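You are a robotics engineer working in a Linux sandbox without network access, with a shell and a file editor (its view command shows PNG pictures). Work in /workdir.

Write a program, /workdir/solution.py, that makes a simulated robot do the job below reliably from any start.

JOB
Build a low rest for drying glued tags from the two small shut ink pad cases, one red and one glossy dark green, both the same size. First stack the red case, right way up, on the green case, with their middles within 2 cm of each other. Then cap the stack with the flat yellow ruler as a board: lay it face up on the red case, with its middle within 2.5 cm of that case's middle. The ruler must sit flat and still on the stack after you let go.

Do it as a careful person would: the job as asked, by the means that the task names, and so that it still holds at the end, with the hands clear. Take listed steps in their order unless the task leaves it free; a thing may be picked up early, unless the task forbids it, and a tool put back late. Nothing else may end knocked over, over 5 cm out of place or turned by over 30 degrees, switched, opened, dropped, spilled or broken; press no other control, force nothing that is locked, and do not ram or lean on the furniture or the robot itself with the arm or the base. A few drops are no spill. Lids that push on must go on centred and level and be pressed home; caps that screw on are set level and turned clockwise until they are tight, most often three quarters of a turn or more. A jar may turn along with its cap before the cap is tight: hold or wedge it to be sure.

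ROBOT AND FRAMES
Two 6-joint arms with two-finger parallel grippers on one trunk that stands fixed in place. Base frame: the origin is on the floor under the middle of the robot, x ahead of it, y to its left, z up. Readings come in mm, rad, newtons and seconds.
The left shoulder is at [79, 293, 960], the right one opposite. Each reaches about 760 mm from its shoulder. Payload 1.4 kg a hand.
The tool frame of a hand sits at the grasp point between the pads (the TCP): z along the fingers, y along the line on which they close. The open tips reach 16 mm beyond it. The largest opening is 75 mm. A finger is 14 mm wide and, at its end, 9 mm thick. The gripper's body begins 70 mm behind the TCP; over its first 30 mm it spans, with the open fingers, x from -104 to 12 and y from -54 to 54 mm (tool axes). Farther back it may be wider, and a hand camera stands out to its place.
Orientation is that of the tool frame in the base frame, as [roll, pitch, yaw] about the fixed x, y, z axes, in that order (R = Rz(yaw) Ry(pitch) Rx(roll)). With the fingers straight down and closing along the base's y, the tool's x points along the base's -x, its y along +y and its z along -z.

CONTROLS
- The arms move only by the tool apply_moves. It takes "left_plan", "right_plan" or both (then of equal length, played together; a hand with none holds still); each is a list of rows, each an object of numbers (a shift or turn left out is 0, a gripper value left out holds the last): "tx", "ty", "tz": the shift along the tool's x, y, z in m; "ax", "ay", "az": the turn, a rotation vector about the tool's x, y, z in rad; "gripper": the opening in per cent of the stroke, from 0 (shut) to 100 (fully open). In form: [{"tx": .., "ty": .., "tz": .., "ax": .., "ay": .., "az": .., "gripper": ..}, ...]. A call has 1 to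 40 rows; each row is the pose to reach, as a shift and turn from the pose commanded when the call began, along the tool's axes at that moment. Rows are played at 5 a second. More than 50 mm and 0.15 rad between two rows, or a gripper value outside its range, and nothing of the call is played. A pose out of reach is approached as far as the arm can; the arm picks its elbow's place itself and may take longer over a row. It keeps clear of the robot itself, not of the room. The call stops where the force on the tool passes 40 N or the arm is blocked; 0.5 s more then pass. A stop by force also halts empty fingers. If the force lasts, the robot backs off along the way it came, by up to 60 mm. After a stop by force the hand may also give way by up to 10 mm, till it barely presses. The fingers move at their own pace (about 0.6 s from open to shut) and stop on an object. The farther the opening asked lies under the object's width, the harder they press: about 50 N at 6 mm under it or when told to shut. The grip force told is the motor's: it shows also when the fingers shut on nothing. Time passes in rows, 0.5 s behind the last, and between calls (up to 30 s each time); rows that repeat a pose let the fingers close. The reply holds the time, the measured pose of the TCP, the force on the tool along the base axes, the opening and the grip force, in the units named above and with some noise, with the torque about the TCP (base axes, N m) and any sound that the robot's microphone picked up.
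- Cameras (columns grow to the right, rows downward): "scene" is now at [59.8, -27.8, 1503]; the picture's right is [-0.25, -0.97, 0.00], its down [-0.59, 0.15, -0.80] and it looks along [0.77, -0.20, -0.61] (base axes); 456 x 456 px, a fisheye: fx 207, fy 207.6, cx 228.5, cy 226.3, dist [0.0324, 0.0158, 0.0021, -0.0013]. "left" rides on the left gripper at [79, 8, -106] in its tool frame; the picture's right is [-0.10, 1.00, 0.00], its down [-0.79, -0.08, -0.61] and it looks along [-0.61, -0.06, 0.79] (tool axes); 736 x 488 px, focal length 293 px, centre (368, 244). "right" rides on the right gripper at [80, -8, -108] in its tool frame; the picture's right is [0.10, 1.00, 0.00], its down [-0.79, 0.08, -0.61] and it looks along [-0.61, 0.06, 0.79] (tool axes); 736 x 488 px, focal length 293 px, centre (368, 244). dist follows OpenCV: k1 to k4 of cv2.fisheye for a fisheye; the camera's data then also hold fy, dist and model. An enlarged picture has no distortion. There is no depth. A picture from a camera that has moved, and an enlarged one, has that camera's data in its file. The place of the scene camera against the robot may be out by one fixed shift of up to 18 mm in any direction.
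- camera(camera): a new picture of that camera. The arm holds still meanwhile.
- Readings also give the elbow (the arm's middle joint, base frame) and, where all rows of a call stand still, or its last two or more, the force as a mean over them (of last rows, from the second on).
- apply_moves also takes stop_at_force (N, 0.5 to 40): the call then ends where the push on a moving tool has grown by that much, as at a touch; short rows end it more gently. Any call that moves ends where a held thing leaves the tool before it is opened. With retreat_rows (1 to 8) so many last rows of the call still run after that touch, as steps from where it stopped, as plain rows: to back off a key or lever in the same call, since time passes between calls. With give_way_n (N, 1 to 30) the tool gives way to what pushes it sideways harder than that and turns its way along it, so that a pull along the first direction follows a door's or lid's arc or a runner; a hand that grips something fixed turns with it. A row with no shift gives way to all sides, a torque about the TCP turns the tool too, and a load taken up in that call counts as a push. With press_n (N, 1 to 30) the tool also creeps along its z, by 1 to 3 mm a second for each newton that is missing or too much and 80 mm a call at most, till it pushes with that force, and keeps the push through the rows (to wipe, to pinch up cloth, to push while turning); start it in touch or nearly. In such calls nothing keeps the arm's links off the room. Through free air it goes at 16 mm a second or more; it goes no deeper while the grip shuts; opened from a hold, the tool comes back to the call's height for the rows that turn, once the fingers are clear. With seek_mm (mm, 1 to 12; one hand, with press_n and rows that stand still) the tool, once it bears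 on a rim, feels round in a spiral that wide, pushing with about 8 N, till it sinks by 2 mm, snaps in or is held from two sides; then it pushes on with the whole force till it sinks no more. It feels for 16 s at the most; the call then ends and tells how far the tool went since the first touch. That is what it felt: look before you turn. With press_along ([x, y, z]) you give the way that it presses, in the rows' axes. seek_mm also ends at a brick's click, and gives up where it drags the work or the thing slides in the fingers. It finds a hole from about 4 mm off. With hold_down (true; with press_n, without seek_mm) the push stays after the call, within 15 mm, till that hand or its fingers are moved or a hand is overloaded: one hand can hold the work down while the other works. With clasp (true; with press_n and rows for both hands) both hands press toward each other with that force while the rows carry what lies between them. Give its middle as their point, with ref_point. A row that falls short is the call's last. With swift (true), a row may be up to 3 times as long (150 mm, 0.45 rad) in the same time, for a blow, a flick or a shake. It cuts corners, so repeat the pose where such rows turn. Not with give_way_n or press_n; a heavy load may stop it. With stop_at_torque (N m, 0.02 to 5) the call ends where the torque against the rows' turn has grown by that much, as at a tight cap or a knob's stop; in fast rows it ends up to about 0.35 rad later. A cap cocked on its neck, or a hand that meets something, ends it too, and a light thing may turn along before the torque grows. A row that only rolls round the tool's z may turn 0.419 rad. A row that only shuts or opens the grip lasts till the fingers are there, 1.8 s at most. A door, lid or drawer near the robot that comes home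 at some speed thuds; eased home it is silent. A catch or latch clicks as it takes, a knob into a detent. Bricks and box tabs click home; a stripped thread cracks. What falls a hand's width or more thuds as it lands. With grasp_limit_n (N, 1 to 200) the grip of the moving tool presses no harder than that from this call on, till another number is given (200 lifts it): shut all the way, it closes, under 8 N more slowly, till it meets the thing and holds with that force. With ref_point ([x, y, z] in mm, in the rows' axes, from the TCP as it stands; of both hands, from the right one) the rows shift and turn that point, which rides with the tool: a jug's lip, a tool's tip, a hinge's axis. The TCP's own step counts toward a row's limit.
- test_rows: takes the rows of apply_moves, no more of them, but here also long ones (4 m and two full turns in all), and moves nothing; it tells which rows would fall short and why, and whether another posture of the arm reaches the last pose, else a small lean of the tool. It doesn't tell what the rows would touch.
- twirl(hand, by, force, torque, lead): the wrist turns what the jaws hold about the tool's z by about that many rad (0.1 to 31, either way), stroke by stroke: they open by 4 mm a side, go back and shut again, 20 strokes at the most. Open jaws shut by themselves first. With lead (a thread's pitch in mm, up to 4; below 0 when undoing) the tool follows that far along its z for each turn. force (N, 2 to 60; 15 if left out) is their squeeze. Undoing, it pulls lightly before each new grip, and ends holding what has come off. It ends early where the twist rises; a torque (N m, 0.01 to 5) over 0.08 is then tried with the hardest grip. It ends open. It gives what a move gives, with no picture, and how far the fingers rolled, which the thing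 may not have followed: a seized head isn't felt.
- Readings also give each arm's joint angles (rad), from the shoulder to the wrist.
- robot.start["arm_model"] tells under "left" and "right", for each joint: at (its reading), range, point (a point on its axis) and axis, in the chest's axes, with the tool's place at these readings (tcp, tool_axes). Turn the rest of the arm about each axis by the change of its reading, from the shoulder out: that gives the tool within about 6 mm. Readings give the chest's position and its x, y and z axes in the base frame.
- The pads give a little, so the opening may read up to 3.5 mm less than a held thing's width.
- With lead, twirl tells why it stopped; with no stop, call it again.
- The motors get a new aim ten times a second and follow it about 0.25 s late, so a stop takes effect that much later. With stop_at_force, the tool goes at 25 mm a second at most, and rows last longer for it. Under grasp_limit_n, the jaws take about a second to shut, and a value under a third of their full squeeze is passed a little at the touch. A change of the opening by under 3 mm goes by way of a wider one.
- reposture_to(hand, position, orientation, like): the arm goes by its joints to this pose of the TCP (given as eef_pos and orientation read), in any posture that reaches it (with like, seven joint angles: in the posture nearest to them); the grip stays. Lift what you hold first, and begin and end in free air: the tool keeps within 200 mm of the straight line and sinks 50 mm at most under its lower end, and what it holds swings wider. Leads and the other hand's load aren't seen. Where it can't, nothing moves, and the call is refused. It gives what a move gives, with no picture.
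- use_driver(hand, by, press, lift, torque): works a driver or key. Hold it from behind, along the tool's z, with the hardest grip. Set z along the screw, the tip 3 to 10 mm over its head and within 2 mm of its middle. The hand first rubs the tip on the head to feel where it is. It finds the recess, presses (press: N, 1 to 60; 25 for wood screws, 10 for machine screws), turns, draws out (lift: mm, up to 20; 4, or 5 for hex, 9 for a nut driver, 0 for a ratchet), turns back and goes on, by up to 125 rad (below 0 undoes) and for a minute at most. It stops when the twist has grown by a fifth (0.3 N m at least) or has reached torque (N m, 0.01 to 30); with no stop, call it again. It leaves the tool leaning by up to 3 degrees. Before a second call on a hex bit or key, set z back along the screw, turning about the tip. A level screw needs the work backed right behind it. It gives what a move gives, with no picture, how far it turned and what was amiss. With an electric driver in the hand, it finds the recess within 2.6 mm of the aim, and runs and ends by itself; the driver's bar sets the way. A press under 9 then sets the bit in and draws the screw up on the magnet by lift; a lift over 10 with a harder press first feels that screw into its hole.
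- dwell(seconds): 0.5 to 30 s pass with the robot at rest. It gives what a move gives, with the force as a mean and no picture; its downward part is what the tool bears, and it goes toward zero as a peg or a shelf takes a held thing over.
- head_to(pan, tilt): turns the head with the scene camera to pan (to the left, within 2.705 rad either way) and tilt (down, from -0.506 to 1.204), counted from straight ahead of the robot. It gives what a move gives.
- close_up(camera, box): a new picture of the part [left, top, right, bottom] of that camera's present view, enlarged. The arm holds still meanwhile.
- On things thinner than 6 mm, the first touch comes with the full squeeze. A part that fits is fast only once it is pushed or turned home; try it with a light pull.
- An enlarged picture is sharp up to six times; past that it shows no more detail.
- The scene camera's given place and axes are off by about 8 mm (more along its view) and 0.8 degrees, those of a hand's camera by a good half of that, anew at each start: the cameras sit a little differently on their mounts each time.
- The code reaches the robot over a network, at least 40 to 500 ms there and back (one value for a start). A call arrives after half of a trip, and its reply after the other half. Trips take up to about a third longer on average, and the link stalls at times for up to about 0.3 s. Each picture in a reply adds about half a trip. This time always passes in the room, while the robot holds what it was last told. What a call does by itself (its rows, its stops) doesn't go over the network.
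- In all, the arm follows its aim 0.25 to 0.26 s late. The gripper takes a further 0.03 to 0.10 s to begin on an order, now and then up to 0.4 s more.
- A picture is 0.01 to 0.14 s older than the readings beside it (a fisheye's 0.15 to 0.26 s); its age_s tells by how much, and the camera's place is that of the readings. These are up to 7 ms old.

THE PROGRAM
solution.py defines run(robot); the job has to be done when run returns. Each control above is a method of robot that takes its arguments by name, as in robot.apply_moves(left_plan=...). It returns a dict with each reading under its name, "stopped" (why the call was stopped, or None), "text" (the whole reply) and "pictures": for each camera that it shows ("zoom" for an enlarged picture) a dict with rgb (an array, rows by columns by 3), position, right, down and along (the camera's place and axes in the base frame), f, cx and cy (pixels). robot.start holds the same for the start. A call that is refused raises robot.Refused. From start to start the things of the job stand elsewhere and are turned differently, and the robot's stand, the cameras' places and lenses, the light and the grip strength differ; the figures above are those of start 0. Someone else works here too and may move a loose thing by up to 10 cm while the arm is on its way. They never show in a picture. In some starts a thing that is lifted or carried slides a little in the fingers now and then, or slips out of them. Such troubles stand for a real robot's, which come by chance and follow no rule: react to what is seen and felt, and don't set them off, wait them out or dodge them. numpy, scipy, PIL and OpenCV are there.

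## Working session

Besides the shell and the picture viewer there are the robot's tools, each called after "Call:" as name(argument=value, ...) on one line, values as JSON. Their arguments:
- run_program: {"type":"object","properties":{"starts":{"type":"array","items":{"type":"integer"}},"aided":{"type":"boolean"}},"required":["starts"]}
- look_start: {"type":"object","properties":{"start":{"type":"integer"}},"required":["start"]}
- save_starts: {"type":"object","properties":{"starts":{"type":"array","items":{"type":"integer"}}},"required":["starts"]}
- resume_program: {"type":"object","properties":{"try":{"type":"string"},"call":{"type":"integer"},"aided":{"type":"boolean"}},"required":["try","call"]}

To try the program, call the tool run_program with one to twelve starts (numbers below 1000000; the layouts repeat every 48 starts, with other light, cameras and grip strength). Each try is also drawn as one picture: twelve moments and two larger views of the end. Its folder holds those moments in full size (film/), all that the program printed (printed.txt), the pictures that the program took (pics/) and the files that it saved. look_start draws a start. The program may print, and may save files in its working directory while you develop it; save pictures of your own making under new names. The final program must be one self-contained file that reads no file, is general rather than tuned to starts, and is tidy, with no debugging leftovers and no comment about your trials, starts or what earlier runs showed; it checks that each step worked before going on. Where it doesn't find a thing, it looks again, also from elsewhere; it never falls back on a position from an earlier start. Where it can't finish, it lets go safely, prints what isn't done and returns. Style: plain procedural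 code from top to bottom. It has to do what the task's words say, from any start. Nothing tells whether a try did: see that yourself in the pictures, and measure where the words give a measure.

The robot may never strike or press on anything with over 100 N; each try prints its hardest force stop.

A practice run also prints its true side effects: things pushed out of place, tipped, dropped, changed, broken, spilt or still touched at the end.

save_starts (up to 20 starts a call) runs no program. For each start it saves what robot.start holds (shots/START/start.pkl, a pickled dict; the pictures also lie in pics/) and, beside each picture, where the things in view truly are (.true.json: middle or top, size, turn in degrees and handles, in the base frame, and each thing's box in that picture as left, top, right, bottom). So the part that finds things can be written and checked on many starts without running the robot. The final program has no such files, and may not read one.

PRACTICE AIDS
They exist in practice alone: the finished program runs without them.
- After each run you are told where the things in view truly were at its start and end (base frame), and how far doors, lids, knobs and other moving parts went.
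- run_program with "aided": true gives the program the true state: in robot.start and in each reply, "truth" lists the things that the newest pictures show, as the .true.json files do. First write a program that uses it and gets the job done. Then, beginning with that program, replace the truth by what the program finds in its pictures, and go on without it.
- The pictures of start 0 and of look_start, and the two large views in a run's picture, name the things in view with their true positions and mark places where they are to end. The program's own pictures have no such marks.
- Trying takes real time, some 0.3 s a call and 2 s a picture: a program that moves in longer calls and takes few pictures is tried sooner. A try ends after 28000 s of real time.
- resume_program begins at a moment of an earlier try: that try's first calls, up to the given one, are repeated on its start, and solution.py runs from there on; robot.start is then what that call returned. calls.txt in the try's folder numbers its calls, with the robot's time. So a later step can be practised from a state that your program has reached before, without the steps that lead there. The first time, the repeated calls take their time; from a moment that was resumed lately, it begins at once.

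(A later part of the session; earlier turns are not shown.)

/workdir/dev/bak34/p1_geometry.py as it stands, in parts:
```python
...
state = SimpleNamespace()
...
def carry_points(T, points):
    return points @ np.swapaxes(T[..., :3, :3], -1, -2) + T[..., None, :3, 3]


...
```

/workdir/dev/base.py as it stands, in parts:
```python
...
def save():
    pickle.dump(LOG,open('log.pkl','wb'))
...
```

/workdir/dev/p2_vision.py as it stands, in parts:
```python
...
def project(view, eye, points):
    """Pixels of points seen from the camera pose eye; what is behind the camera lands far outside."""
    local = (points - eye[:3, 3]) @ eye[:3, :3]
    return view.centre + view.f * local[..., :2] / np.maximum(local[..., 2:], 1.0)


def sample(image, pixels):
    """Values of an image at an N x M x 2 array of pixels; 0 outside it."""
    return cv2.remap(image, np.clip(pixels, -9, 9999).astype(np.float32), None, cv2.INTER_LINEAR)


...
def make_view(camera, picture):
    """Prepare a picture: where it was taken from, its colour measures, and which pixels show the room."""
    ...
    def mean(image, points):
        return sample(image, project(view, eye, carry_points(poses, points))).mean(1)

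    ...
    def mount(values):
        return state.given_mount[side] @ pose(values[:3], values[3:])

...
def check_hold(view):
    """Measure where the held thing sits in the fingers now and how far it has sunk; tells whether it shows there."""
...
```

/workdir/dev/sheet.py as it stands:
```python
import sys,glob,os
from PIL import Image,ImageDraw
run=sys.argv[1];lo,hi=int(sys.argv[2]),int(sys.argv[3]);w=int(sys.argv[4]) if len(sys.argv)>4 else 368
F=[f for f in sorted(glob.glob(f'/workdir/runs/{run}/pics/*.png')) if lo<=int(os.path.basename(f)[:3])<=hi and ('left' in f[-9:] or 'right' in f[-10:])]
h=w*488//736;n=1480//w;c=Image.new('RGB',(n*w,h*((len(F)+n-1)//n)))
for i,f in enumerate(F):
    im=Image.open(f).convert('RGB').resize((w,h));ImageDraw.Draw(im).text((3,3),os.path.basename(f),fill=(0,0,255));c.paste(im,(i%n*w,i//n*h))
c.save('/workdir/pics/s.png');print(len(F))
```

View /workdir/pics/e37.png

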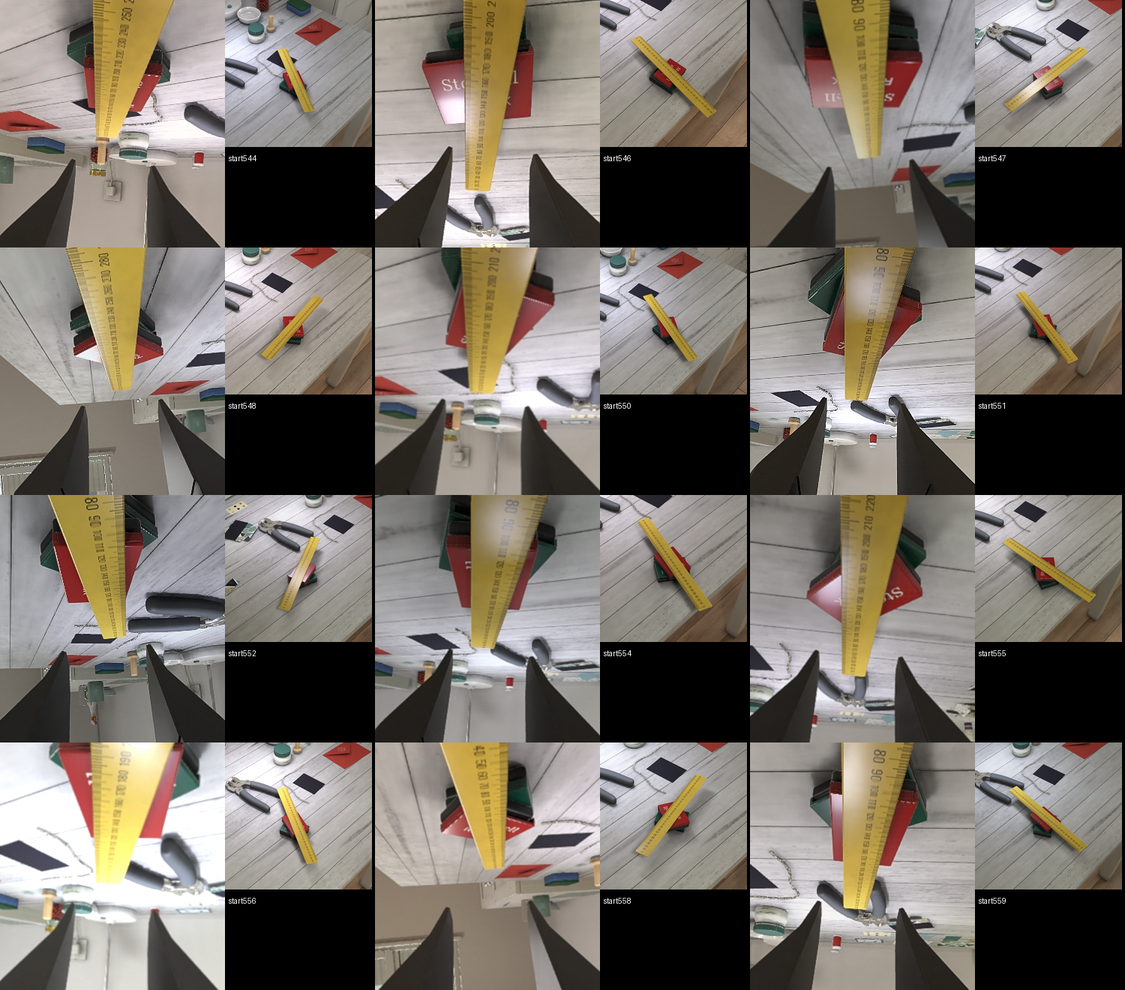

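Call:
run_program(starts=[560,562,563,565,566,567,568,570,571,572,573,575])

```text
start 560: the program ran to its end; ended at 298 s after 237 calls; force stops 0; side effects: none; picture: runs/038_start560/film.png
truly, at the start (base frame, mm): ink pad middle [471.0, 42.0, 768.0], turned -5.0 degrees; ink pad middle [723.0, -121.0, 768.0], turned 36.0 degrees; ruler middle [453.0, 170.0, 761.0], turned -45.0 degrees; red ink pad lid middle [471.0, 40.0, 778.0], turned to -0.0 degrees (shut 0.0, open 150.0); black card strip middle [493.0, 317.0, 760.0]; card scrap middle [375.0, 396.0, 760.0], turned -31.0 degrees; patterned paper strip middle [566.0, 280.0, 761.0]; gift tag middle [265.0, 506.0, 760.0], turned 53.0 degrees; green ink pad lid middle [725.0, -123.0, 778.0], turned to -0.0 degrees (shut 0.0, open 150.0); white chenille tie middle [593.0, 418.0, 763.0]; white chenille tie middle [619.0, 428.0, 777.0]; corner rounder lever middle [481.0, 545.0, 809.0], turned to -0.0 degrees (shut 0.0, open 16.0); finished flipbook cover middle [633.0, 429.0, 772.0], turned to -0.0 degrees (shut 0.0, open 160.0); corner rounder middle [470.0, 534.0, 783.0], turned -45.0 degrees; finished flipbook middle [642.0, 423.0, 768.0], turned -45.0 degrees; finished flipbook flap middle [659.0, 417.0, 770.0], turned to -0.0 degrees (shut -8.0, open 150.0)
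truly, at the end (base frame, mm): ink pad middle [738.0, -149.0, 788.0], turned 12.0 degrees; ink pad middle [735.0, -151.0, 768.0], turned 17.0 degrees; ruler middle [740.0, -151.0, 801.0], turned -163.0 degrees; gift tag middle [205.0, 559.0, 760.0], turned 40.0 degrees; gift tag middle [265.0, 506.0, 760.0], turned 53.0 degrees; journal card middle [286.0, 647.0, 760.0], turned -40.0 degrees; journal card middle [350.0, 576.0, 760.0], turned -49.0 degrees; journal card middle [212.0, 707.0, 760.0], turned -52.0 degrees; rubber stamp middle [378.0, 718.0, 773.0], turned -50.0 degrees; rubber stamp middle [431.0, 665.0, 773.0], turned -41.0 degrees; corner rounder lever middle [481.0, 545.0, 809.0], turned to -0.0 degrees (shut 0.0, open 16.0); card scrap middle [375.0, 396.0, 760.0], turned -31.0 degrees; corner rounder middle [470.0, 534.0, 783.0], turned -45.0 degrees; pencil middle [329.0, 845.0, 764.0], turned 47.0 degrees
truly, parts that move: red ink pad lid turns from 0 (shut) to 150 (open) degrees: -0 at the start, -0 to 48.3 on the way, -0 at the end; green ink pad lid turns from 0 (shut) to 150 (open) degrees: -0 at the start, -0 to -0 on the way, -0 at the end; corner rounder lever turns from 0 (shut) to 16 (open) degrees: -0 at the start, -0 to -0 on the way, -0 at the end; finished flipbook cover turns from 0 (shut) to 160 (open) degrees: -0 at the start, -0 to -0 on the way, -0 at the end; finished flipbook flap turns from -8 (shut) to 150 (open) degrees: -0 at the start, -0 to -0 on the way, -0 at the end; embosser lever turns from 0 (shut) to 28 (open) degrees: -0 at the start, -0 to -0 on the way, -0 at the end; punch pliers handle turns from 0 (shut) to 19 (open) degrees: -0 at the start, -0 to -0 on the way, -0 at the end; closure flap turns from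 0 (shut) to 178 (open) degrees: 163 at the start, 163 to 163 on the way, 163 at the end
The red case doesn't sit well in the fingers; laying it down for a new grip.
The red case lies on the green one, and the ruler on top.

start 562: the program ran to its end; ended at 420 s after 240 calls; force stops 0; side effects: none; picture: runs/038_start562/film.png
truly, at the start (base frame, mm): ink pad middle [511.0, 18.0, 768.0], turned -118.0 degrees; ruler middle [535.0, 163.0, 761.0], turned -65.0 degrees; red ink pad lid middle [509.0, 19.0, 778.0], turned to -0.0 degrees (shut 0.0, open 150.0); card scrap middle [445.0, 396.0, 760.0], turned -31.0 degrees; black card strip middle [564.0, 317.0, 760.0]; patterned paper strip middle [637.0, 280.0, 761.0]
truly, at the end (base frame, mm): ink pad middle [756.0, -135.0, 788.0], turned -169.0 degrees; ink pad middle [759.0, -136.0, 768.0], turned 87.0 degrees; ruler middle [759.0, -137.0, 801.0], turned -164.0 degrees; gift tag middle [226.0, 622.0, 760.0], turned 57.0 degrees; gift tag middle [276.0, 559.0, 760.0], turned 40.0 degrees; gift tag middle [336.0, 506.0, 760.0], turned 53.0 degrees; journal card middle [283.0, 707.0, 760.0], turned -52.0 degrees; journal card middle [357.0, 647.0, 760.0], turned -40.0 degrees; journal card middle [421.0, 576.0, 760.0], turned -49.0 degrees; rubber stamp middle [449.0, 718.0, 773.0], turned -50.0 degrees; rubber stamp middle [502.0, 665.0, 773.0], turned -41.0 degrees; card scrap middle [445.0, 396.0, 760.0], turned -31.0 degrees; corner rounder lever middle [552.0, 545.0, 809.0], turned to -0.0 degrees (shut 0.0, open 16.0); pencil middle [400.0, 845.0, 764.0], turned 47.0 degrees; corner rounder middle [541.0, 534.0, 783.0], turned -45.0 degrees
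truly, parts that move: red ink pad lid turns from 0 (shut) to 150 (open) degrees: -0 at the start, -0 to -0 on the way, -0 at the end; corner rounder lever turns from 0 (shut) to 16 (open) degrees: -0 at the start, -0 to -0 on the way, -0 at the end; green ink pad lid turns from 0 (shut) to 150 (open) degrees: -0 at the start, -0 to -0 on the way, -0 at the end; punch pliers handle turns from 0 (shut) to 19 (open) degrees: -0 at the start, -0 to -0 on the way, -0 at the end; finished flipbook cover turns from 0 (shut) to 160 (open) degrees: -0 at the start, -0 to -0 on the way, -0 at the end; finished flipbook flap turns from -8 (shut) to 150 (open) degrees: -0 at the start, -0 to -0 on the way, -0 at the end; closure flap turns from 0 (shut) to 178 (open) degrees: 163 at the start, 163 to 163 on the way, 163 at the end; black flipbook cover turns from 0 (shut) to 178 (open) degrees: -0 at the start, -0 to -0 on the way, -0 at the end
Lost hold of the red case.
Lost hold of the ruler.
The red case lies on the green one, and the ruler on top.

start 563: the program ran to its end; ended at 148 s after 107 calls; force stops 0; side effects: none; picture: runs/038_start563/film.png
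truly, at the start (base frame, mm): ink pad middle [489.0, -139.0, 768.0], turned -80.0 degrees; ink pad middle [630.0, -74.0, 768.0], turned 7.0 degrees; ruler middle [422.0, 77.0, 761.0], turned 99.0 degrees; red ink pad lid middle [487.0, -140.0, 778.0], turned to -0.0 degrees (shut 0.0, open 150.0); card scrap middle [410.0, 290.0, 760.0], turned -31.0 degrees; black card strip middle [529.0, 211.0, 760.0]; green ink pad lid middle [630.0, -76.0, 778.0], turned to -0.0 degrees (shut 0.0, open 150.0); gift tag middle [301.0, 400.0, 760.0], turned 53.0 degrees; patterned paper strip middle [601.0, 174.0, 761.0]; gift tag middle [240.0, 453.0, 760.0], turned 40.0 degrees
truly, at the end (base frame, mm): ink pad middle [631.0, -73.0, 788.0], turned -142.0 degrees; ink pad middle [630.0, -74.0, 768.0], turned 7.0 degrees; ruler middle [616.0, -81.0, 801.0], turned 33.0 degrees; journal card middle [247.0, 601.0, 760.0], turned -52.0 degrees; gift tag middle [191.0, 516.0, 760.0], turned 57.0 degrees; journal card middle [322.0, 541.0, 760.0], turned -40.0 degrees; gift tag middle [240.0, 453.0, 760.0], turned 40.0 degrees; rubber stamp middle [414.0, 612.0, 773.0], turned -50.0 degrees; journal card middle [385.0, 470.0, 760.0], turned -49.0 degrees; gift tag middle [301.0, 400.0, 760.0], turned 53.0 degrees; pencil middle [332.0, 757.0, 764.0], turned 43.0 degrees; pencil middle [364.0, 739.0, 764.0], turned 47.0 degrees; rubber stamp middle [467.0, 559.0, 773.0], turned -41.0 degrees; corner rounder lever middle [517.0, 439.0, 809.0], turned to -0.0 degrees (shut 0.0, open 16.0); corner rounder middle [506.0, 428.0, 783.0], turned -45.0 degrees; card scrap middle [410.0, 290.0, 760.0], turned -31.0 degrees
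truly, parts that move: red ink pad lid turns from 0 (shut) to 150 (open) degrees: -0 at the start, -0 to -0 on the way, -0 at the end; green ink pad lid turns from 0 (shut) to 150 (open) degrees: -0 at the start, -0 to -0 on the way, -0 at the end; corner rounder lever turns from 0 (shut) to 16 (open) degrees: -0 at the start, -0 to -0 on the way, -0 at the end; pink envelope flap turns from 0 (shut) to 175 (open) degrees: 15 at the start, 15 to 15 on the way, 15 at the end; embosser lever turns from 0 (shut) to 28 (open) degrees: -0 at the start, -0 to -0 on the way, -0 at the end; punch pliers handle turns from 0 (shut) to 19 (open) degrees: -0 at the start, -0 to -0 on the way, -0 at the end; corner rounder punch slides from 0 (shut) to 7 (open) mm: -0 at the start, -0 to -0 on the way, -0 at the end
The red case lies on the green one, and the ruler on top.

start 565: the program ran to its end; ended at 133 s after 117 calls; force stops 0; side effects: none; picture: runs/038_start565/film.png
truly, at the start (base frame, mm): ink pad middle [566.0, -84.0, 768.0], turned 37.0 degrees; ink pad middle [653.0, -165.0, 768.0], turned -57.0 degrees; ruler middle [496.0, 127.0, 761.0], turned 119.0 degrees; card scrap middle [410.0, 361.0, 760.0], turned -31.0 degrees; black card strip middle [529.0, 282.0, 760.0]; red ink pad lid middle [568.0, -86.0, 778.0], turned to -0.0 degrees (shut 0.0, open 150.0); patterned paper strip middle [601.0, 245.0, 761.0]; green ink pad lid middle [651.0, -166.0, 778.0], turned to -0.0 degrees (shut 0.0, open 150.0); white chenille tie middle [628.0, 383.0, 763.0]
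truly, at the end (base frame, mm): ink pad middle [657.0, -163.0, 788.0], turned 23.0 degrees; ink pad middle [653.0, -165.0, 768.0], turned -57.0 degrees; ruler middle [660.0, -169.0, 801.0], turned 140.0 degrees; gift tag middle [240.0, 523.0, 760.0], turned 40.0 degrees; gift tag middle [191.0, 587.0, 760.0], turned 57.0 degrees; journal card middle [322.0, 612.0, 760.0], turned -40.0 degrees; journal card middle [247.0, 672.0, 760.0], turned -52.0 degrees; gift tag middle [301.0, 470.0, 760.0], turned 53.0 degrees; journal card middle [385.0, 541.0, 760.0], turned -49.0 degrees; rubber stamp middle [414.0, 682.0, 773.0], turned -50.0 degrees; rubber stamp middle [467.0, 629.0, 773.0], turned -41.0 degrees; corner rounder lever middle [517.0, 510.0, 809.0], turned to -0.0 degrees (shut 0.0, open 16.0); pencil middle [364.0, 810.0, 764.0], turned 47.0 degrees; corner rounder middle [506.0, 499.0, 783.0], turned -45.0 degrees; card scrap middle [410.0, 361.0, 760.0], turned -31.0 degrees; pencil middle [332.0, 827.0, 764.0], turned 43.0 degrees
truly, parts that move: red ink pad lid turns from 0 (shut) to 150 (open) degrees: -0 at the start, -0 to -0 on the way, -0 at the end; green ink pad lid turns from 0 (shut) to 150 (open) degrees: -0 at the start, -0 to -0 on the way, -0 at the end; corner rounder lever turns from 0 (shut) to 16 (open) degrees: -0 at the start, -0 to -0 on the way, -0 at the end; corner rounder punch slides from 0 (shut) to 7 (open) mm: -0 at the start, -0 to -0 on the way, -0 at the end; punch pliers handle turns from 0 (shut) to 19 (open) degrees: -0 at the start, -0 to -0 on the way, -0 at the end; finished flipbook cover turns from 0 (shut) to 160 (open) degrees: -0 at the start, -0 to -0 on the way, -0 at the end; white flipbook page turns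 from 0 (shut) to 125 (open) degrees: -0 at the start, -0 to -0 on the way, -0 at the end; finished flipbook flap turns from -8 (shut) to 150 (open) degrees: -0 at the start, -0 to -0 on the way, -0 at the end
The red case lies on the green one, and the ruler on top.

start 566: the program ran to its end; ended at 245 s after 193 calls; force stops 0; side effects: none; picture: runs/038_start566/film.png
truly, at the start (base frame, mm): ink pad middle [515.0, -47.0, 768.0], turned 25.0 degrees; ink pad middle [665.0, -181.0, 768.0], turned -9.0 degrees; ruler middle [427.0, 122.0, 761.0], turned -155.0 degrees; red ink pad lid middle [516.0, -49.0, 778.0], turned to -0.0 degrees (shut 0.0, open 150.0); card scrap middle [445.0, 325.0, 760.0], turned -31.0 degrees; black card strip middle [564.0, 246.0, 760.0]; gift tag middle [336.0, 435.0, 760.0], turned 53.0 degrees; patterned paper strip middle [637.0, 210.0, 761.0]; green ink pad lid middle [664.0, -183.0, 778.0], turned to -0.0 degrees (shut 0.0, open 150.0)
truly, at the end (base frame, mm): ink pad middle [669.0, -179.0, 788.0], turned 20.0 degrees; ink pad middle [665.0, -181.0, 768.0], turned -9.0 degrees; ruler middle [671.0, -179.0, 801.0], turned -154.0 degrees; gift tag middle [226.0, 552.0, 760.0], turned 57.0 degrees; journal card middle [283.0, 637.0, 760.0], turned -52.0 degrees; gift tag middle [276.0, 488.0, 760.0], turned 40.0 degrees; journal card middle [357.0, 576.0, 760.0], turned -40.0 degrees; gift tag middle [336.0, 435.0, 760.0], turned 53.0 degrees; journal card middle [421.0, 506.0, 760.0], turned -49.0 degrees; rubber stamp middle [449.0, 647.0, 773.0], turned -50.0 degrees; pencil middle [367.0, 792.0, 764.0], turned 43.0 degrees; pencil middle [399.0, 774.0, 764.0], turned 47.0 degrees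; rubber stamp middle [502.0, 594.0, 773.0], turned -41.0 degrees; corner rounder lever middle [552.0, 474.0, 809.0], turned to -0.0 degrees (shut 0.0, open 16.0); corner rounder middle [541.0, 463.0, 783.0], turned -45.0 degrees; card scrap middle [445.0, 325.0, 760.0], turned -31.0 degrees
truly, parts that move: red ink pad lid turns from 0 (shut) to 150 (open) degrees: -0 at the start, -0 to 1.7 on the way, -0 at the end; green ink pad lid turns from 0 (shut) to 150 (open) degrees: -0 at the start, -0 to -0 on the way, -0 at the end; corner rounder lever turns from 0 (shut) to 16 (open) degrees: -0 at the start, -0 to -0 on the way, -0 at the end; corner rounder punch slides from 0 (shut) to 7 (open) mm: -0 at the start, -0 to -0 on the way, -0 at the end; punch pliers handle turns from 0 (shut) to 19 (open) degrees: -0 at the start, -0 to -0 on the way, -0 at the end
Lost hold of the red case.
Lost hold of the ruler.
The red case lies on the green one, and the ruler on top.

start 567: the program ran to its end; ended at 169 s after 137 calls; force stops 0; side effects: none; picture: runs/038_start567/film.png
truly, at the start (base frame, mm): ink pad middle [544.0, 112.0, 768.0], turned -131.0 degrees; ink pad middle [532.0, -45.0, 768.0], turned -169.0 degrees; ruler middle [411.0, 121.0, 761.0], turned -133.0 degrees; green ink pad lid middle [531.0, -43.0, 778.0], turned to -0.0 degrees (shut 0.0, open 150.0); card scrap middle [410.0, 361.0, 760.0], turned -31.0 degrees; red ink pad lid middle [542.0, 114.0, 778.0], turned to -0.0 degrees (shut 0.0, open 150.0); black card strip middle [529.0, 282.0, 760.0]; gift tag middle [301.0, 470.0, 760.0], turned 53.0 degrees; patterned paper strip middle [601.0, 245.0, 761.0]; gift tag middle [240.0, 523.0, 760.0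], turned 40.0 degrees
truly, at the end (base frame, mm): ink pad middle [535.0, -43.0, 788.0], turned -139.0 degrees; ink pad middle [532.0, -45.0, 768.0], turned -169.0 degrees; ruler middle [534.0, -45.0, 801.0], turned -133.0 degrees; gift tag middle [240.0, 523.0, 760.0], turned 40.0 degrees; gift tag middle [191.0, 587.0, 760.0], turned 57.0 degrees; journal card middle [322.0, 612.0, 760.0], turned -40.0 degrees; journal card middle [247.0, 672.0, 760.0], turned -52.0 degrees; gift tag middle [301.0, 470.0, 760.0], turned 53.0 degrees; journal card middle [385.0, 541.0, 760.0], turned -49.0 degrees; rubber stamp middle [414.0, 682.0, 773.0], turned -50.0 degrees; rubber stamp middle [467.0, 629.0, 773.0], turned -41.0 degrees; corner rounder lever middle [517.0, 510.0, 809.0], turned to -0.0 degrees (shut 0.0, open 16.0); corner rounder punch middle [523.0, 516.0, 791.0], slid to -0.0 (shut 0.0, open 7.0); pencil middle [364.0, 810.0, 764.0], turned 47.0 degrees; card scrap middle [410.0, 361.0, 760.0], turned -31.0 degrees; pencil middle [332.0, 827.0, 764.0], turned 43.0 degrees
truly, parts that move: green ink pad lid turns from 0 (shut) to 150 (open) degrees: -0 at the start, -0 to -0 on the way, -0 at the end; red ink pad lid turns from 0 (shut) to 150 (open) degrees: -0 at the start, -0 to -0 on the way, -0 at the end; corner rounder lever turns from 0 (shut) to 16 (open) degrees: -0 at the start, -0 to -0 on the way, -0 at the end; embosser lever turns from 0 (shut) to 28 (open) degrees: -0 at the start, -0 to -0 on the way, -0 at the end; finished flipbook cover turns from 0 (shut) to 160 (open) degrees: -0 at the start, -0 to -0 on the way, -0 at the end; finished flipbook flap turns from -8 (shut) to 150 (open) degrees: -0 at the start, -0 to -0 on the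 way, -0 at the end; punch pliers handle turns from 0 (shut) to 19 (open) degrees: -0 at the start, -0 to -0 on the way, -0 at the end; closure flap turns from 0 (shut) to 178 (open) degrees: 163 at the start, 163 to 163 on the way, 163 at the end
The red case lies on the green one, and the ruler on top.

start 568: the program ran to its end; ended at 302 s after 238 calls; force stops 0; side effects: none; picture: runs/038_start568/film.png
truly, at the start (base frame, mm): ink pad middle [383.0, -18.0, 768.0], turned 76.0 degrees; ink pad middle [735.0, -132.0, 768.0], turned -61.0 degrees; ruler middle [448.0, 183.0, 761.0], turned -60.0 degrees; red ink pad lid middle [385.0, -19.0, 778.0], turned to -0.0 degrees (shut 0.0, open 150.0); card scrap middle [410.0, 361.0, 760.0], turned -31.0 degrees; black card strip middle [529.0, 282.0, 760.0]; gift tag middle [301.0, 470.0, 760.0], turned 53.0 degrees; patterned paper strip middle [601.0, 245.0, 761.0]; gift tag middle [240.0, 523.0, 760.0], turned 40.0 degrees
truly, at the end (base frame, mm): ink pad middle [734.0, -132.0, 788.0], turned 13.0 degrees; ink pad middle [735.0, -132.0, 768.0], turned -60.0 degrees; ruler middle [737.0, -134.0, 801.0], turned -162.0 degrees; gift tag middle [191.0, 587.0, 760.0], turned 57.0 degrees; gift tag middle [240.0, 523.0, 760.0], turned 40.0 degrees; journal card middle [247.0, 672.0, 760.0], turned -52.0 degrees; journal card middle [322.0, 612.0, 760.0], turned -40.0 degrees; gift tag middle [301.0, 470.0, 760.0], turned 53.0 degrees; journal card middle [385.0, 541.0, 760.0], turned -49.0 degrees; rubber stamp middle [414.0, 682.0, 773.0], turned -50.0 degrees; rubber stamp middle [467.0, 629.0, 773.0], turned -41.0 degrees; corner rounder lever middle [517.0, 510.0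, 809.0], turned to -0.0 degrees (shut 0.0, open 16.0); pencil middle [364.0, 810.0, 764.0], turned 47.0 degrees; pencil middle [332.0, 827.0, 764.0], turned 43.0 degrees; card scrap middle [410.0, 361.0, 760.0], turned -31.0 degrees; corner rounder middle [506.0, 499.0, 783.0], turned -45.0 degrees
truly, parts that move: red ink pad lid turns from 0 (shut) to 150 (open) degrees: -0 at the start, -0 to -0 on the way, -0 at the end; corner rounder lever turns from 0 (shut) to 16 (open) degrees: -0 at the start, -0 to -0 on the way, -0 at the end; embosser lever turns from 0 (shut) to 28 (open) degrees: -0 at the start, -0 to -0 on the way, -0 at the end; corner rounder punch slides from 0 (shut) to 7 (open) mm: -0 at the start, -0 to -0 on the way, -0 at the end; green ink pad lid turns from 0 (shut) to 150 (open) degrees: -0 at the start, -0 to -0 on the way, -0 at the end; punch pliers handle turns from 0 (shut) to 19 (open) degrees: -0 at the start, -0 to -0 on the way, -0 at the end; finished flipbook cover turns from 0 (shut) to 160 (open) degrees: -0 at the start, -0 to -0 on the way, -0 at the end; finished flipbook flap turns from -8 (shut) to 150 (open) degrees: -0 at the start, -0 to -0 on the way, -0 at the end
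The red case doesn't sit well in the fingers; laying it down for a new grip.
The red case lies on the green one, and the ruler on top.

start 570: the program ran to its end; ended at 209 s after 153 calls; force stops 0; side effects: none; picture: runs/038_start570/film.png
truly, at the start (base frame, mm): ink pad middle [499.0, -120.0, 768.0], turned 118.0 degrees; ink pad middle [602.0, -176.0, 768.0], turned 51.0 degrees; ruler middle [361.0, 202.0, 761.0], turned -58.0 degrees; black card strip middle [458.0, 282.0, 760.0]; patterned paper strip middle [531.0, 245.0, 761.0]; card scrap middle [339.0, 361.0, 760.0], turned -31.0 degrees; red ink pad lid middle [500.0, -119.0, 778.0], turned to -0.0 degrees (shut 0.0, open 150.0); white chenille tie middle [557.0, 383.0, 763.0]; white chenille tie middle [584.0, 393.0, 777.0]; finished flipbook cover middle [597.0, 394.0, 772.0], turned to -0.0 degrees (shut 0.0, open 160.0); finished flipbook middle [607.0, 387.0, 768.0], turned -45.0 degrees; green ink pad lid middle [603.0, -177.0, 778.0], turned to -0.0 degrees (shut 0.0, open 150.0); finished flipbook flap middle [624.0, 381.0, 770.0], turned to -0.0 degrees (shut -8.0, open 150.0); corner rounder middle [435.0, 499.0, 783.0], turned -45.0 degrees; white chenille tie middle [642.0, 405.0, 771.0]; round greeting tag middle [654.0, 389.0, 764.0], turned -29.0 degrees
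truly, at the end (base frame, mm): ink pad middle [604.0, -178.0, 788.0], turned 141.0 degrees; ink pad middle [602.0, -176.0, 768.0], turned 51.0 degrees; ruler middle [606.0, -180.0, 801.0], turned -44.0 degrees; journal card middle [251.0, 612.0, 760.0], turned -40.0 degrees; gift tag middle [170.0, 523.0, 760.0], turned 40.0 degrees; gift tag middle [230.0, 470.0, 760.0], turned 53.0 degrees; journal card middle [315.0, 541.0, 760.0], turned -49.0 degrees; journal card middle [177.0, 672.0, 760.0], turned -52.0 degrees; rubber stamp middle [343.0, 682.0, 773.0], turned -50.0 degrees; rubber stamp middle [396.0, 629.0, 773.0], turned -41.0 degrees; corner rounder lever middle [446.0, 510.0, 809.0], turned to -0.0 degrees (shut 0.0, open 16.0); corner rounder middle [435.0, 499.0, 783.0], turned -45.0 degrees; card scrap middle [339.0, 361.0, 760.0], turned -31.0 degrees; pencil middle [293.0, 810.0, 764.0], turned 47.0 degrees; paper tape roll middle [477.0, 831.0, 767.0], turned -45.0 degrees
truly, parts that move: red ink pad lid turns from 0 (shut) to 150 (open) degrees: -0 at the start, -0 to -0 on the way, -0 at the end; finished flipbook cover turns from 0 (shut) to 160 (open) degrees: -0 at the start, -0 to -0 on the way, -0 at the end; green ink pad lid turns from 0 (shut) to 150 (open) degrees: -0 at the start, -0 to -0 on the way, -0 at the end; finished flipbook flap turns from -8 (shut) to 150 (open) degrees: -0 at the start, -0 to -0 on the way, -0 at the end; corner rounder lever turns from 0 (shut) to 16 (open) degrees: -0 at the start, -0 to -0 on the way, -0 at the end; punch pliers handle turns from 0 (shut) to 19 (open) degrees: -0 at the start, -0 to -0 on the way, -0 at the end; closure flap turns from 0 (shut) to 178 (open) degrees: 163 at the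 start, 163 to 163 on the way, 163 at the end; black flipbook cover turns from 0 (shut) to 178 (open) degrees: -0 at the start, -0 to -0 on the way, -0 at the end
Lost hold of the ruler.
The red case lies on the green one, and the ruler on top.

start 571: the program ran to its end; ended at 137 s after 115 calls; force stops 0; side effects: none; picture: runs/038_start571/film.png
truly, at the start (base frame, mm): ink pad middle [455.0, -92.0, 768.0], turned 11.0 degrees; ink pad middle [633.0, -63.0, 768.0], turned 132.0 degrees; ruler middle [396.0, 129.0, 761.0], turned -57.0 degrees; red ink pad lid middle [455.0, -94.0, 778.0], turned to -0.0 degrees (shut 0.0, open 150.0); card scrap middle [445.0, 325.0, 760.0], turned -31.0 degrees; black card strip middle [564.0, 246.0, 760.0]; gift tag middle [336.0, 435.0, 760.0], turned 53.0 degrees; patterned paper strip middle [637.0, 210.0, 761.0]; green ink pad lid middle [634.0, -61.0, 778.0], turned to -0.0 degrees (shut 0.0, open 150.0); gift tag middle [276.0, 488.0, 760.0], turned 40.0 degrees; journal card middle [421.0, 506.0, 760.0], turned -49.0 degrees
truly, at the end (base frame, mm): ink pad middle [640.0, -61.0, 788.0], turned 11.0 degrees; ink pad middle [633.0, -62.0, 768.0], turned 132.0 degrees; ruler middle [639.0, -64.0, 801.0], turned -148.0 degrees; gift tag middle [226.0, 552.0, 760.0], turned 57.0 degrees; journal card middle [283.0, 637.0, 760.0], turned -52.0 degrees; gift tag middle [276.0, 488.0, 760.0], turned 40.0 degrees; journal card middle [357.0, 576.0, 760.0], turned -40.0 degrees; gift tag middle [336.0, 435.0, 760.0], turned 53.0 degrees; journal card middle [421.0, 506.0, 760.0], turned -49.0 degrees; rubber stamp middle [449.0, 647.0, 773.0], turned -50.0 degrees; pencil middle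 [367.0, 792.0, 764.0], turned 43.0 degrees; pencil middle [399.0, 774.0, 764.0], turned 47.0 degrees; rubber stamp middle [502.0, 594.0, 773.0], turned -41.0 degrees; corner rounder lever middle [552.0, 474.0, 809.0], turned to -0.0 degrees (shut 0.0, open 16.0); corner rounder middle [541.0, 463.0, 783.0], turned -45.0 degrees; card scrap middle [445.0, 325.0, 760.0], turned -31.0 degrees
truly, parts that move: red ink pad lid turns from 0 (shut) to 150 (open) degrees: -0 at the start, -0 to -0 on the way, -0 at the end; green ink pad lid turns from 0 (shut) to 150 (open) degrees: -0 at the start, -0 to -0 on the way, -0 at the end; corner rounder lever turns from 0 (shut) to 16 (open) degrees: -0 at the start, -0 to -0 on the way, -0 at the end; punch pliers handle turns from 0 (shut) to 19 (open) degrees: -0 at the start, -0 to -0 on the way, -0 at the end; corner rounder punch slides from 0 (shut) to 7 (open) mm: -0 at the start, -0 to -0 on the way, -0 at the end
The red case lies on the green one, and the ruler on top.

start 572: the program ran to its end; ended at 160 s after 117 calls; force stops 0; side effects: none; picture: runs/038_start572/film.png
truly, at the start (base frame, mm): ink pad middle [414.0, -95.0, 768.0], turned 82.0 degrees; ink pad middle [553.0, 4.0, 768.0], turned -118.0 degrees; ruler middle [321.0, 68.0, 761.0], turned 69.0 degrees; black card strip middle [458.0, 282.0, 760.0]; red ink pad lid middle [416.0, -96.0, 778.0], turned to -0.0 degrees (shut 0.0, open 150.0); patterned paper strip middle [531.0, 245.0, 761.0]; card scrap middle [339.0, 361.0, 760.0], turned -31.0 degrees; green ink pad lid middle [551.0, 5.0, 778.0], turned to -0.0 degrees (shut 0.0, open 150.0); white chenille tie middle [557.0, 383.0, 763.0]; white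 chenille tie middle [584.0, 393.0, 777.0]; finished flipbook cover middle [597.0, 394.0, 772.0], turned to -0.0 degrees (shut 0.0, open 160.0); finished flipbook middle [606.0, 388.0, 768.0], turned -45.0 degrees; finished flipbook flap middle [624.0, 382.0, 770.0], turned to -0.0 degrees (shut -8.0, open 150.0); corner rounder lever middle [446.0, 510.0, 809.0], turned to -0.0 degrees (shut 0.0, open 16.0); corner rounder middle [435.0, 499.0, 783.0], turned -45.0 degrees; white chenille tie middle [642.0, 405.0, 771.0]
truly, at the end (base frame, mm): ink pad middle [555.0, 5.0, 788.0], turned 47.0 degrees; ink pad middle [553.0, 5.0, 768.0], turned -118.0 degrees; ruler middle [554.0, 3.0, 801.0], turned 53.0 degrees; journal card middle [251.0, 612.0, 760.0], turned -40.0 degrees; gift tag middle [169.0, 523.0, 760.0], turned 40.0 degrees; journal card middle [314.0, 541.0, 760.0], turned -49.0 degrees; gift tag middle [230.0, 470.0, 760.0], turned 53.0 degrees; journal card middle [177.0, 672.0, 760.0], turned -52.0 degrees; rubber stamp middle [343.0, 682.0, 773.0], turned -50.0 degrees; rubber stamp middle [396.0, 629.0, 773.0], turned -41.0 degrees; corner rounder lever middle [446.0, 510.0, 809.0], turned to -0.0 degrees (shut 0.0, open 16.0); corner rounder middle [435.0, 499.0, 783.0], turned -45.0 degrees; card scrap middle [339.0, 361.0, 760.0], turned -31.0 degrees; pencil middle [293.0, 810.0, 764.0], turned 47.0 degrees; embosser lever middle [577.0, 641.0, 834.0], turned to -0.0 degrees (shut 0.0, open 28.0); paper tape roll middle [477.0, 831.0, 767.0], turned -45.0 degrees
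truly, parts that move: red ink pad lid turns from 0 (shut) to 150 (open) degrees: -0 at the start, -0 to -0 on the way, -0 at the end; green ink pad lid turns from 0 (shut) to 150 (open) degrees: -0 at the start, -0 to -0 on the way, -0 at the end; finished flipbook cover turns from 0 (shut) to 160 (open) degrees: -0 at the start, -0 to -0 on the way, -0 at the end; finished flipbook flap turns from -8 (shut) to 150 (open) degrees: -0 at the start, -0 to -0 on the way, -0 at the end; corner rounder lever turns from 0 (shut) to 16 (open) degrees: -0 at the start, -0 to -0 on the way, -0 at the end; embosser lever turns from 0 (shut) to 28 (open) degrees: -0 at the start, -0 to -0 on the way, -0 at the end; corner rounder punch slides from 0 (shut) to 7 (open) mm: -0 at the start, -0 to -0 on the way, -0 at the end; punch pliers handle turns from 0 (shut) to 19 (open) degrees: -0 at the start, -0 to -0 on the way, -0 at the end
The red case lies on the green one, and the ruler on top.

start 573: the program ran to its end; ended at 131 s after 113 calls; force stops 0; side effects: none; picture: runs/038_start573/film.png
truly, at the start (base frame, mm): ink pad middle [470.0, 32.0, 768.0], turned -135.0 degrees; ink pad middle [605.0, -119.0, 768.0], turned 18.0 degrees; ruler middle [475.0, 164.0, 761.0], turned 132.0 degrees; red ink pad lid middle [469.0, 33.0, 778.0], turned to -0.0 degrees (shut 0.0, open 150.0); black card strip middle [529.0, 352.0, 760.0]; patterned paper strip middle [601.0, 316.0, 761.0]; card scrap middle [410.0, 431.0, 760.0], turned -31.0 degrees; green ink pad lid middle [606.0, -120.0, 778.0], turned to -0.0 degrees (shut 0.0, open 150.0); white chenille tie middle [628.0, 454.0, 763.0]
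truly, at the end (base frame, mm): ink pad middle [606.0, -119.0, 788.0], turned -137.0 degrees; ink pad middle [605.0, -119.0, 768.0], turned 18.0 degrees; ruler middle [605.0, -120.0, 801.0], turned 138.0 degrees; gift tag middle [240.0, 594.0, 760.0], turned 40.0 degrees; gift tag middle [191.0, 658.0, 760.0], turned 57.0 degrees; gift tag middle [300.0, 541.0, 760.0], turned 53.0 degrees; journal card middle [321.0, 682.0, 760.0], turned -40.0 degrees; journal card middle [247.0, 743.0, 760.0], turned -52.0 degrees; journal card middle [385.0, 612.0, 760.0], turned -49.0 degrees; rubber stamp middle [413.0, 753.0, 773.0], turned -50.0 degrees; card scrap middle [410.0, 431.0, 760.0], turned -31.0 degrees; rubber stamp middle [466.0, 700.0, 773.0], turned -41.0 degrees; corner rounder lever middle [516.0, 580.0, 809.0], turned to -0.0 degrees (shut 0.0, open 16.0); corner rounder middle [505.0, 569.0, 783.0], turned -45.0 degrees; pencil middle [364.0, 880.0, 764.0], turned 47.0 degrees
truly, parts that move: red ink pad lid turns from 0 (shut) to 150 (open) degrees: -0 at the start, -0 to -0 on the way, -0 at the end; green ink pad lid turns from 0 (shut) to 150 (open) degrees: -0 at the start, -0 to -0 on the way, -0 at the end; corner rounder lever turns from 0 (shut) to 16 (open) degrees: -0 at the start, -0 to -0 on the way, -0 at the end; corner rounder punch slides from 0 (shut) to 7 (open) mm: -0 at the start, -0 to -0 on the way, -0 at the end; finished flipbook cover turns from 0 (shut) to 160 (open) degrees: -0 at the start, -0 to -0 on the way, -0 at the end; finished flipbook flap turns from -8 (shut) to 150 (open) degrees: -0 at the start, -0 to -0 on the way, -0 at the end; punch pliers handle turns from 0 (shut) to 19 (open) degrees: -0 at the start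, -0 to -0 on the way, -0 at the end; closure flap turns from 0 (shut) to 178 (open) degrees: 163 at the start, 163 to 163 on the way, 163 at the end
The red case lies on the green one, and the ruler on top.

start 575: the program ran to its end; ended at 158 s after 115 calls; force stops 0; side effects: none; picture: runs/038_start575/film.png
truly, at the start (base frame, mm): ink pad middle [405.0, -13.0, 768.0], turned 130.0 degrees; ink pad middle [634.0, -45.0, 768.0], turned -117.0 degrees; ruler middle [369.0, 127.0, 761.0], turned 47.0 degrees; red ink pad lid middle [407.0, -12.0, 778.0], turned to -0.0 degrees (shut 0.0, open 150.0); green ink pad lid middle [632.0, -44.0, 778.0], turned to -0.0 degrees (shut 0.0, open 150.0); card scrap middle [410.0, 361.0, 760.0], turned -31.0 degrees; black card strip middle [529.0, 282.0, 760.0]; patterned paper strip middle [601.0, 245.0, 761.0]; gift tag middle [301.0, 470.0, 760.0], turned 53.0 degrees
truly, at the end (base frame, mm): ink pad middle [638.0, -44.0, 788.0], turned 147.0 degrees; ink pad middle [634.0, -44.0, 768.0], turned -118.0 degrees; ruler middle [637.0, -46.0, 801.0], turned 37.0 degrees; gift tag middle [240.0, 523.0, 760.0], turned 40.0 degrees; gift tag middle [191.0, 587.0, 760.0], turned 57.0 degrees; journal card middle [322.0, 612.0, 760.0], turned -40.0 degrees; gift tag middle [301.0, 470.0, 760.0], turned 53.0 degrees; journal card middle [247.0, 672.0, 760.0], turned -52.0 degrees; journal card middle [385.0, 541.0, 760.0], turned -49.0 degrees; rubber stamp middle [414.0, 682.0, 773.0], turned -50.0 degrees; rubber stamp middle [467.0, 629.0, 773.0], turned -41.0 degrees; corner rounder lever middle [517.0, 510.0, 809.0], turned to -0.0 degrees (shut 0.0, open 16.0); card scrap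 middle [410.0, 361.0, 760.0], turned -31.0 degrees; corner rounder middle [506.0, 499.0, 783.0], turned -45.0 degrees; pencil middle [364.0, 810.0, 764.0], turned 47.0 degrees; pencil middle [332.0, 827.0, 764.0], turned 43.0 degrees
truly, parts that move: red ink pad lid turns from 0 (shut) to 150 (open) degrees: -0 at the start, -0 to -0 on the way, -0 at the end; green ink pad lid turns from 0 (shut) to 150 (open) degrees: -0 at the start, -0 to -0 on the way, -0 at the end; corner rounder lever turns from 0 (shut) to 16 (open) degrees: -0 at the start, -0 to -0 on the way, -0 at the end; punch pliers handle turns from 0 (shut) to 19 (open) degrees: -0 at the start, -0 to -0 on the way, -0 at the end; closure flap turns from 0 (shut) to 178 (open) degrees: 163 at the start, 163 to 163 on the way, 163 at the end; black flipbook cover turns from 0 (shut) to 178 (open) degrees: -0 at the start, -0 to -0 on the way, -0 at the end; finished flipbook flap turns from -8 (shut) to 150 (open) degrees: -0 at the start, -0 to -0 on the way, -0 at the end; corner rounder punch slides from 0 (shut) to 7 (open) mm: -0 at the start, -0 to -0 on the way, -0 at the end
The red case lies on the green one, and the ruler on top.
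```

```bash
cd /workdir; python dev/sheet.py 038_start560 0 200 246; awk '{d=$2-p;p=$2; if(d>6) printf "%s:%s:%.1f ",$1,$4,d}' runs/038_start562/calls.txt; echo;  awk '$4!="apply_moves"{printf "%s:%s ",$1,substr($4,1,3)}' runs/038_start562/calls.txt
```

```text
35
10:apply_moves:8.7 12:apply_moves:7.3 45:apply_moves:13.6 48:apply_moves:6.3 96:apply_moves:7.3 98:apply_moves:6.5 100:apply_moves:6.3 110:apply_moves:8.8 112:apply_moves:6.8 142:apply_moves:11.5 144:apply_moves:6.2 
3:hea 4:cam 5:clo 6:clo 7:clo 8:clo 9:clo 11:cam 13:cam 15:cam 24:cam 26:cam 38:hea 39:cam 40:clo 41:clo 42:clo 43:clo 44:clo 47:cam 49:cam 60:cam 62:cam 67:cam 69:cam 71:cam 81:cam 88:cam 90:hea 91:cam 92:clo 93:clo 94:clo 95:clo 97:cam 99:cam 101:cam 107:cam 109:cam 111:cam 113:cam 124:cam 125:clo 127:cam 132:cam 136:hea 137:cam 138:clo 139:clo 140:clo 141:clo 143:cam 145:cam 157:cam 158:clo 160:cam 165:cam 167:cam 176:cam 183:cam 185:hea 186:cam 187:clo 188:clo 189:clo 190:clo 193:cam 195:cam 205:cam 206:clo 208:cam 213:cam 215:cam 217:cam 218:clo 228:cam 235:cam 237:hea 238:cam 239:clo 240:clo 
```

View /workdir/pics/s.png

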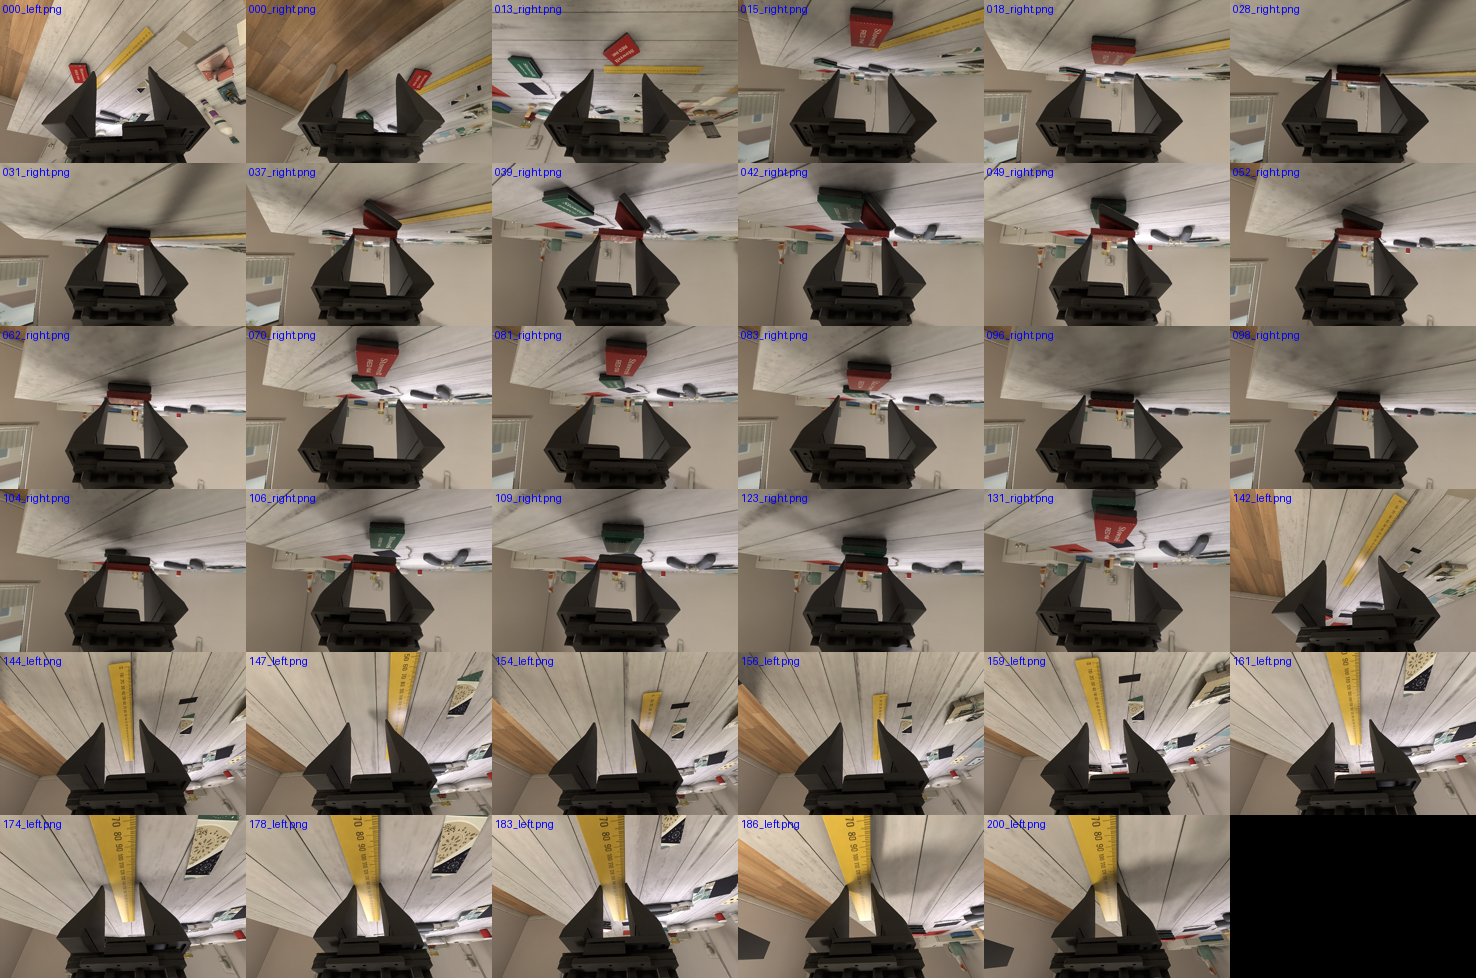

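```bash
cd /workdir/dev; cat > shut.py <<'E'
import pickle,sys,glob,copy
from multiprocessing import Pool
exec(open('p1_geometry.py').read()+open('p2_vision.py').read())
def note(*a): pass
def feat(view,T):
    eye=state.mount[view.camera];s=np.sign((np.linalg.inv(T)@eye)[0,3])
    y,z=np.meshgrid(np.linspace(-24,24,15),np.linspace(3,9,4))
    d=sample(view.dark,project(view,eye,carry_points(T,np.stack([s*39+0*y,y,z],-1))))
    return d.reshape(4,3,5).mean((0,2)),(np.linalg.inv(T)@eye)[:3,3]
def one(d):
    cv2.setNumThreads(1)
    L=pickle.load(open(d+'/log.pkl','rb'));S=pickle.load(open(d+'/snap.pkl','rb'));out=[]
    for s in S:
        if s[1]!='held' or s[5]['held'].name!='red': continue
        vars(state).update(copy.deepcopy(s[5]));r=L[s[0]][2];pic=list(r['pictures'].values())[0]
        if not hasattr(state.held,'taken'): state.held.taken=state.held.T
        v=make_view(s[6],pic);ok=check_hold(v)
        T=r.get('truth',[]);T=T['things'] if isinstance(T,dict) else T
        lid=[t['now'] for t in T if t['name']=='red ink pad lid']
        out.append((d[8:],s[0],ok,state.held.sunk,lid[0] if lid else np.nan,*feat(v,state.held.T)))
    return out
if __name__=='__main__':
    D=[d for a in sys.argv[1:] for d in sorted(glob.glob(f'../runs/{a}*')) if glob.glob(d+'/snap.pkl')]
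    with Pool(2) as p: R=sum(p.map(one,D),[])
    pickle.dump(R,open('shut.pkl','wb'));np.set_printoptions(suppress=True,precision=2)
    print(len(R),np.quantile([r[5].min() for r in R if r[2]],[0.01,0.05,0.2,0.5]))
    for r in sorted(R,key=lambda r:r[5].min()):
        if r[5].min()<0.8 or not r[2] or abs(r[4])>1: print(r[0],r[1],r[2],'%.1f'%r[3],r[4],r[5],r[6].round())
E
timeout 570 python shut.py 022 023 024 025 026 029 032 033 035 | head -50
```

```text
407 [0.   0.91 1.   1.  ]
026_start213 88 True 1.7 0.3 [0. 0. 0.] [139.   8.  34.]
026_start213 90 True 1.2 0.2 [0. 0. 0.] [140.   8.  31.]
026_start213 105 True 1.8 0.2 [0. 0. 0.] [140.   8.  28.]
026_start213 107 False inf 12.6 [0. 0. 0.] [140.   8.  28.]
026_start217 59 False inf 27.2 [0.   0.   0.01] [-144.   -5.   29.]
026_start217 104 False inf 23.8 [0.   0.01 0.02] [-146.   -5.   29.]
026_start217 106 False inf 12.9 [0.   0.   0.03] [-146.   -5.   29.]
026_start217 115 True 3.0 -0.0 [0. 0. 0.] [-146.   -5.   33.]
026_start213 92 True 1.2 0.2 [0. 0. 0.] [140.   8.  29.]
026_start213 119 True 1.7 -0.0 [0. 0. 0.] [141.   8.  27.]
026_start217 61 True 12.2 16.4 [0.01 0.23 0.76] [-144.   -5.   43.]
025_start155 63 False inf 12.2 [0.02 0.06 0.47] [-144.   -9.   48.]
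023_start114 75 True 0.6 0.1 [0.45 0.47 0.52] [ 89.   6. 130.]
023_start114 31 True 0.3 0.0 [0.45 0.5  0.52] [ 88.   6. 130.]
025_start155 65 False inf 3.7 [0.53 0.51 0.7 ] [-144.   -9.   48.]
023_start114 26 True -2.0 0.0 [0.54 0.56 0.6 ] [ 88.   6. 129.]
025_start155 69 True 5.6 3.3 [1. 1. 1.] [-144.   -9.   46.]
026_start217 70 True 13.0 1.2 [1. 1. 1.] [-144.   -5.   40.]
033_start269 84 False inf -0.0 [1. 1. 1.] [151.   9.  54.]
033_start269 137 False inf -0.0 [1. 1. 1.] [150.   9.  54.]
```

Call:
save_starts(starts=[560,546,538,544])

```text
shots/560: start.pkl, pics/000_scene.true.json, pics/000_right.true.json, pics/000_left.true.json
shots/546: start.pkl, pics/000_scene.true.json, pics/000_right.true.json, pics/000_left.true.json
shots/538: start.pkl, pics/000_scene.true.json, pics/000_right.true.json, pics/000_left.true.json
shots/544: start.pkl, pics/000_scene.true.json, pics/000_right.true.json, pics/000_left.true.json
```

```bash
cd /workdir/dev; i=0; for a in "026_start213 88" "026_start217 115" "023_start114 75"; do python look.py $a held | tail -2 | cut -c1-170; cp ../pics/a.png ../pics/a$i.png; i=$((i+1)); done; python -c "
from PIL import Image
I=[Image.open(f'/workdir/pics/a{i}.png') for i in range(3)]
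c=Image.new('RGB',(1500,500))
for i,a in enumerate(I):
    w=a.height*3//2;c.paste(a.crop((0,0,w,a.height)).resize((500,333)),(500*i,0))
c.crop((0,0,1500,333)).save('/workdir/pics/c.png')"
```

```text
   red [ 3.5 -0.  20.5] 180.0 3 4 like -0.04 merit 0.77 [0.3700000047683716, 0.800000011920929] col:no dar[ 0.7 -0.3] dar[-0.4  0.5] dar[-0.3  0.2]
held True
   red [ 3.9  0.  24.1] -0.0 3 4 like -0.06 merit 0.72 [0.4099999964237213, 0.6899999976158142] col:no dar[-1.7  0.2] dar[-0.1  0.3] dar[-0.7  0.6]
held True
   red [ 0.2 -0.  15.9] 180.0 5 7 like 0.74 merit 0.84 [0.8700000047683716, 0.9599999785423279] col[1.3 1.4] dar[-2.6 -2.2] top[-1.4  0.8] top[-0.5  0.3] top[0.4 2.6] dar
held True
```

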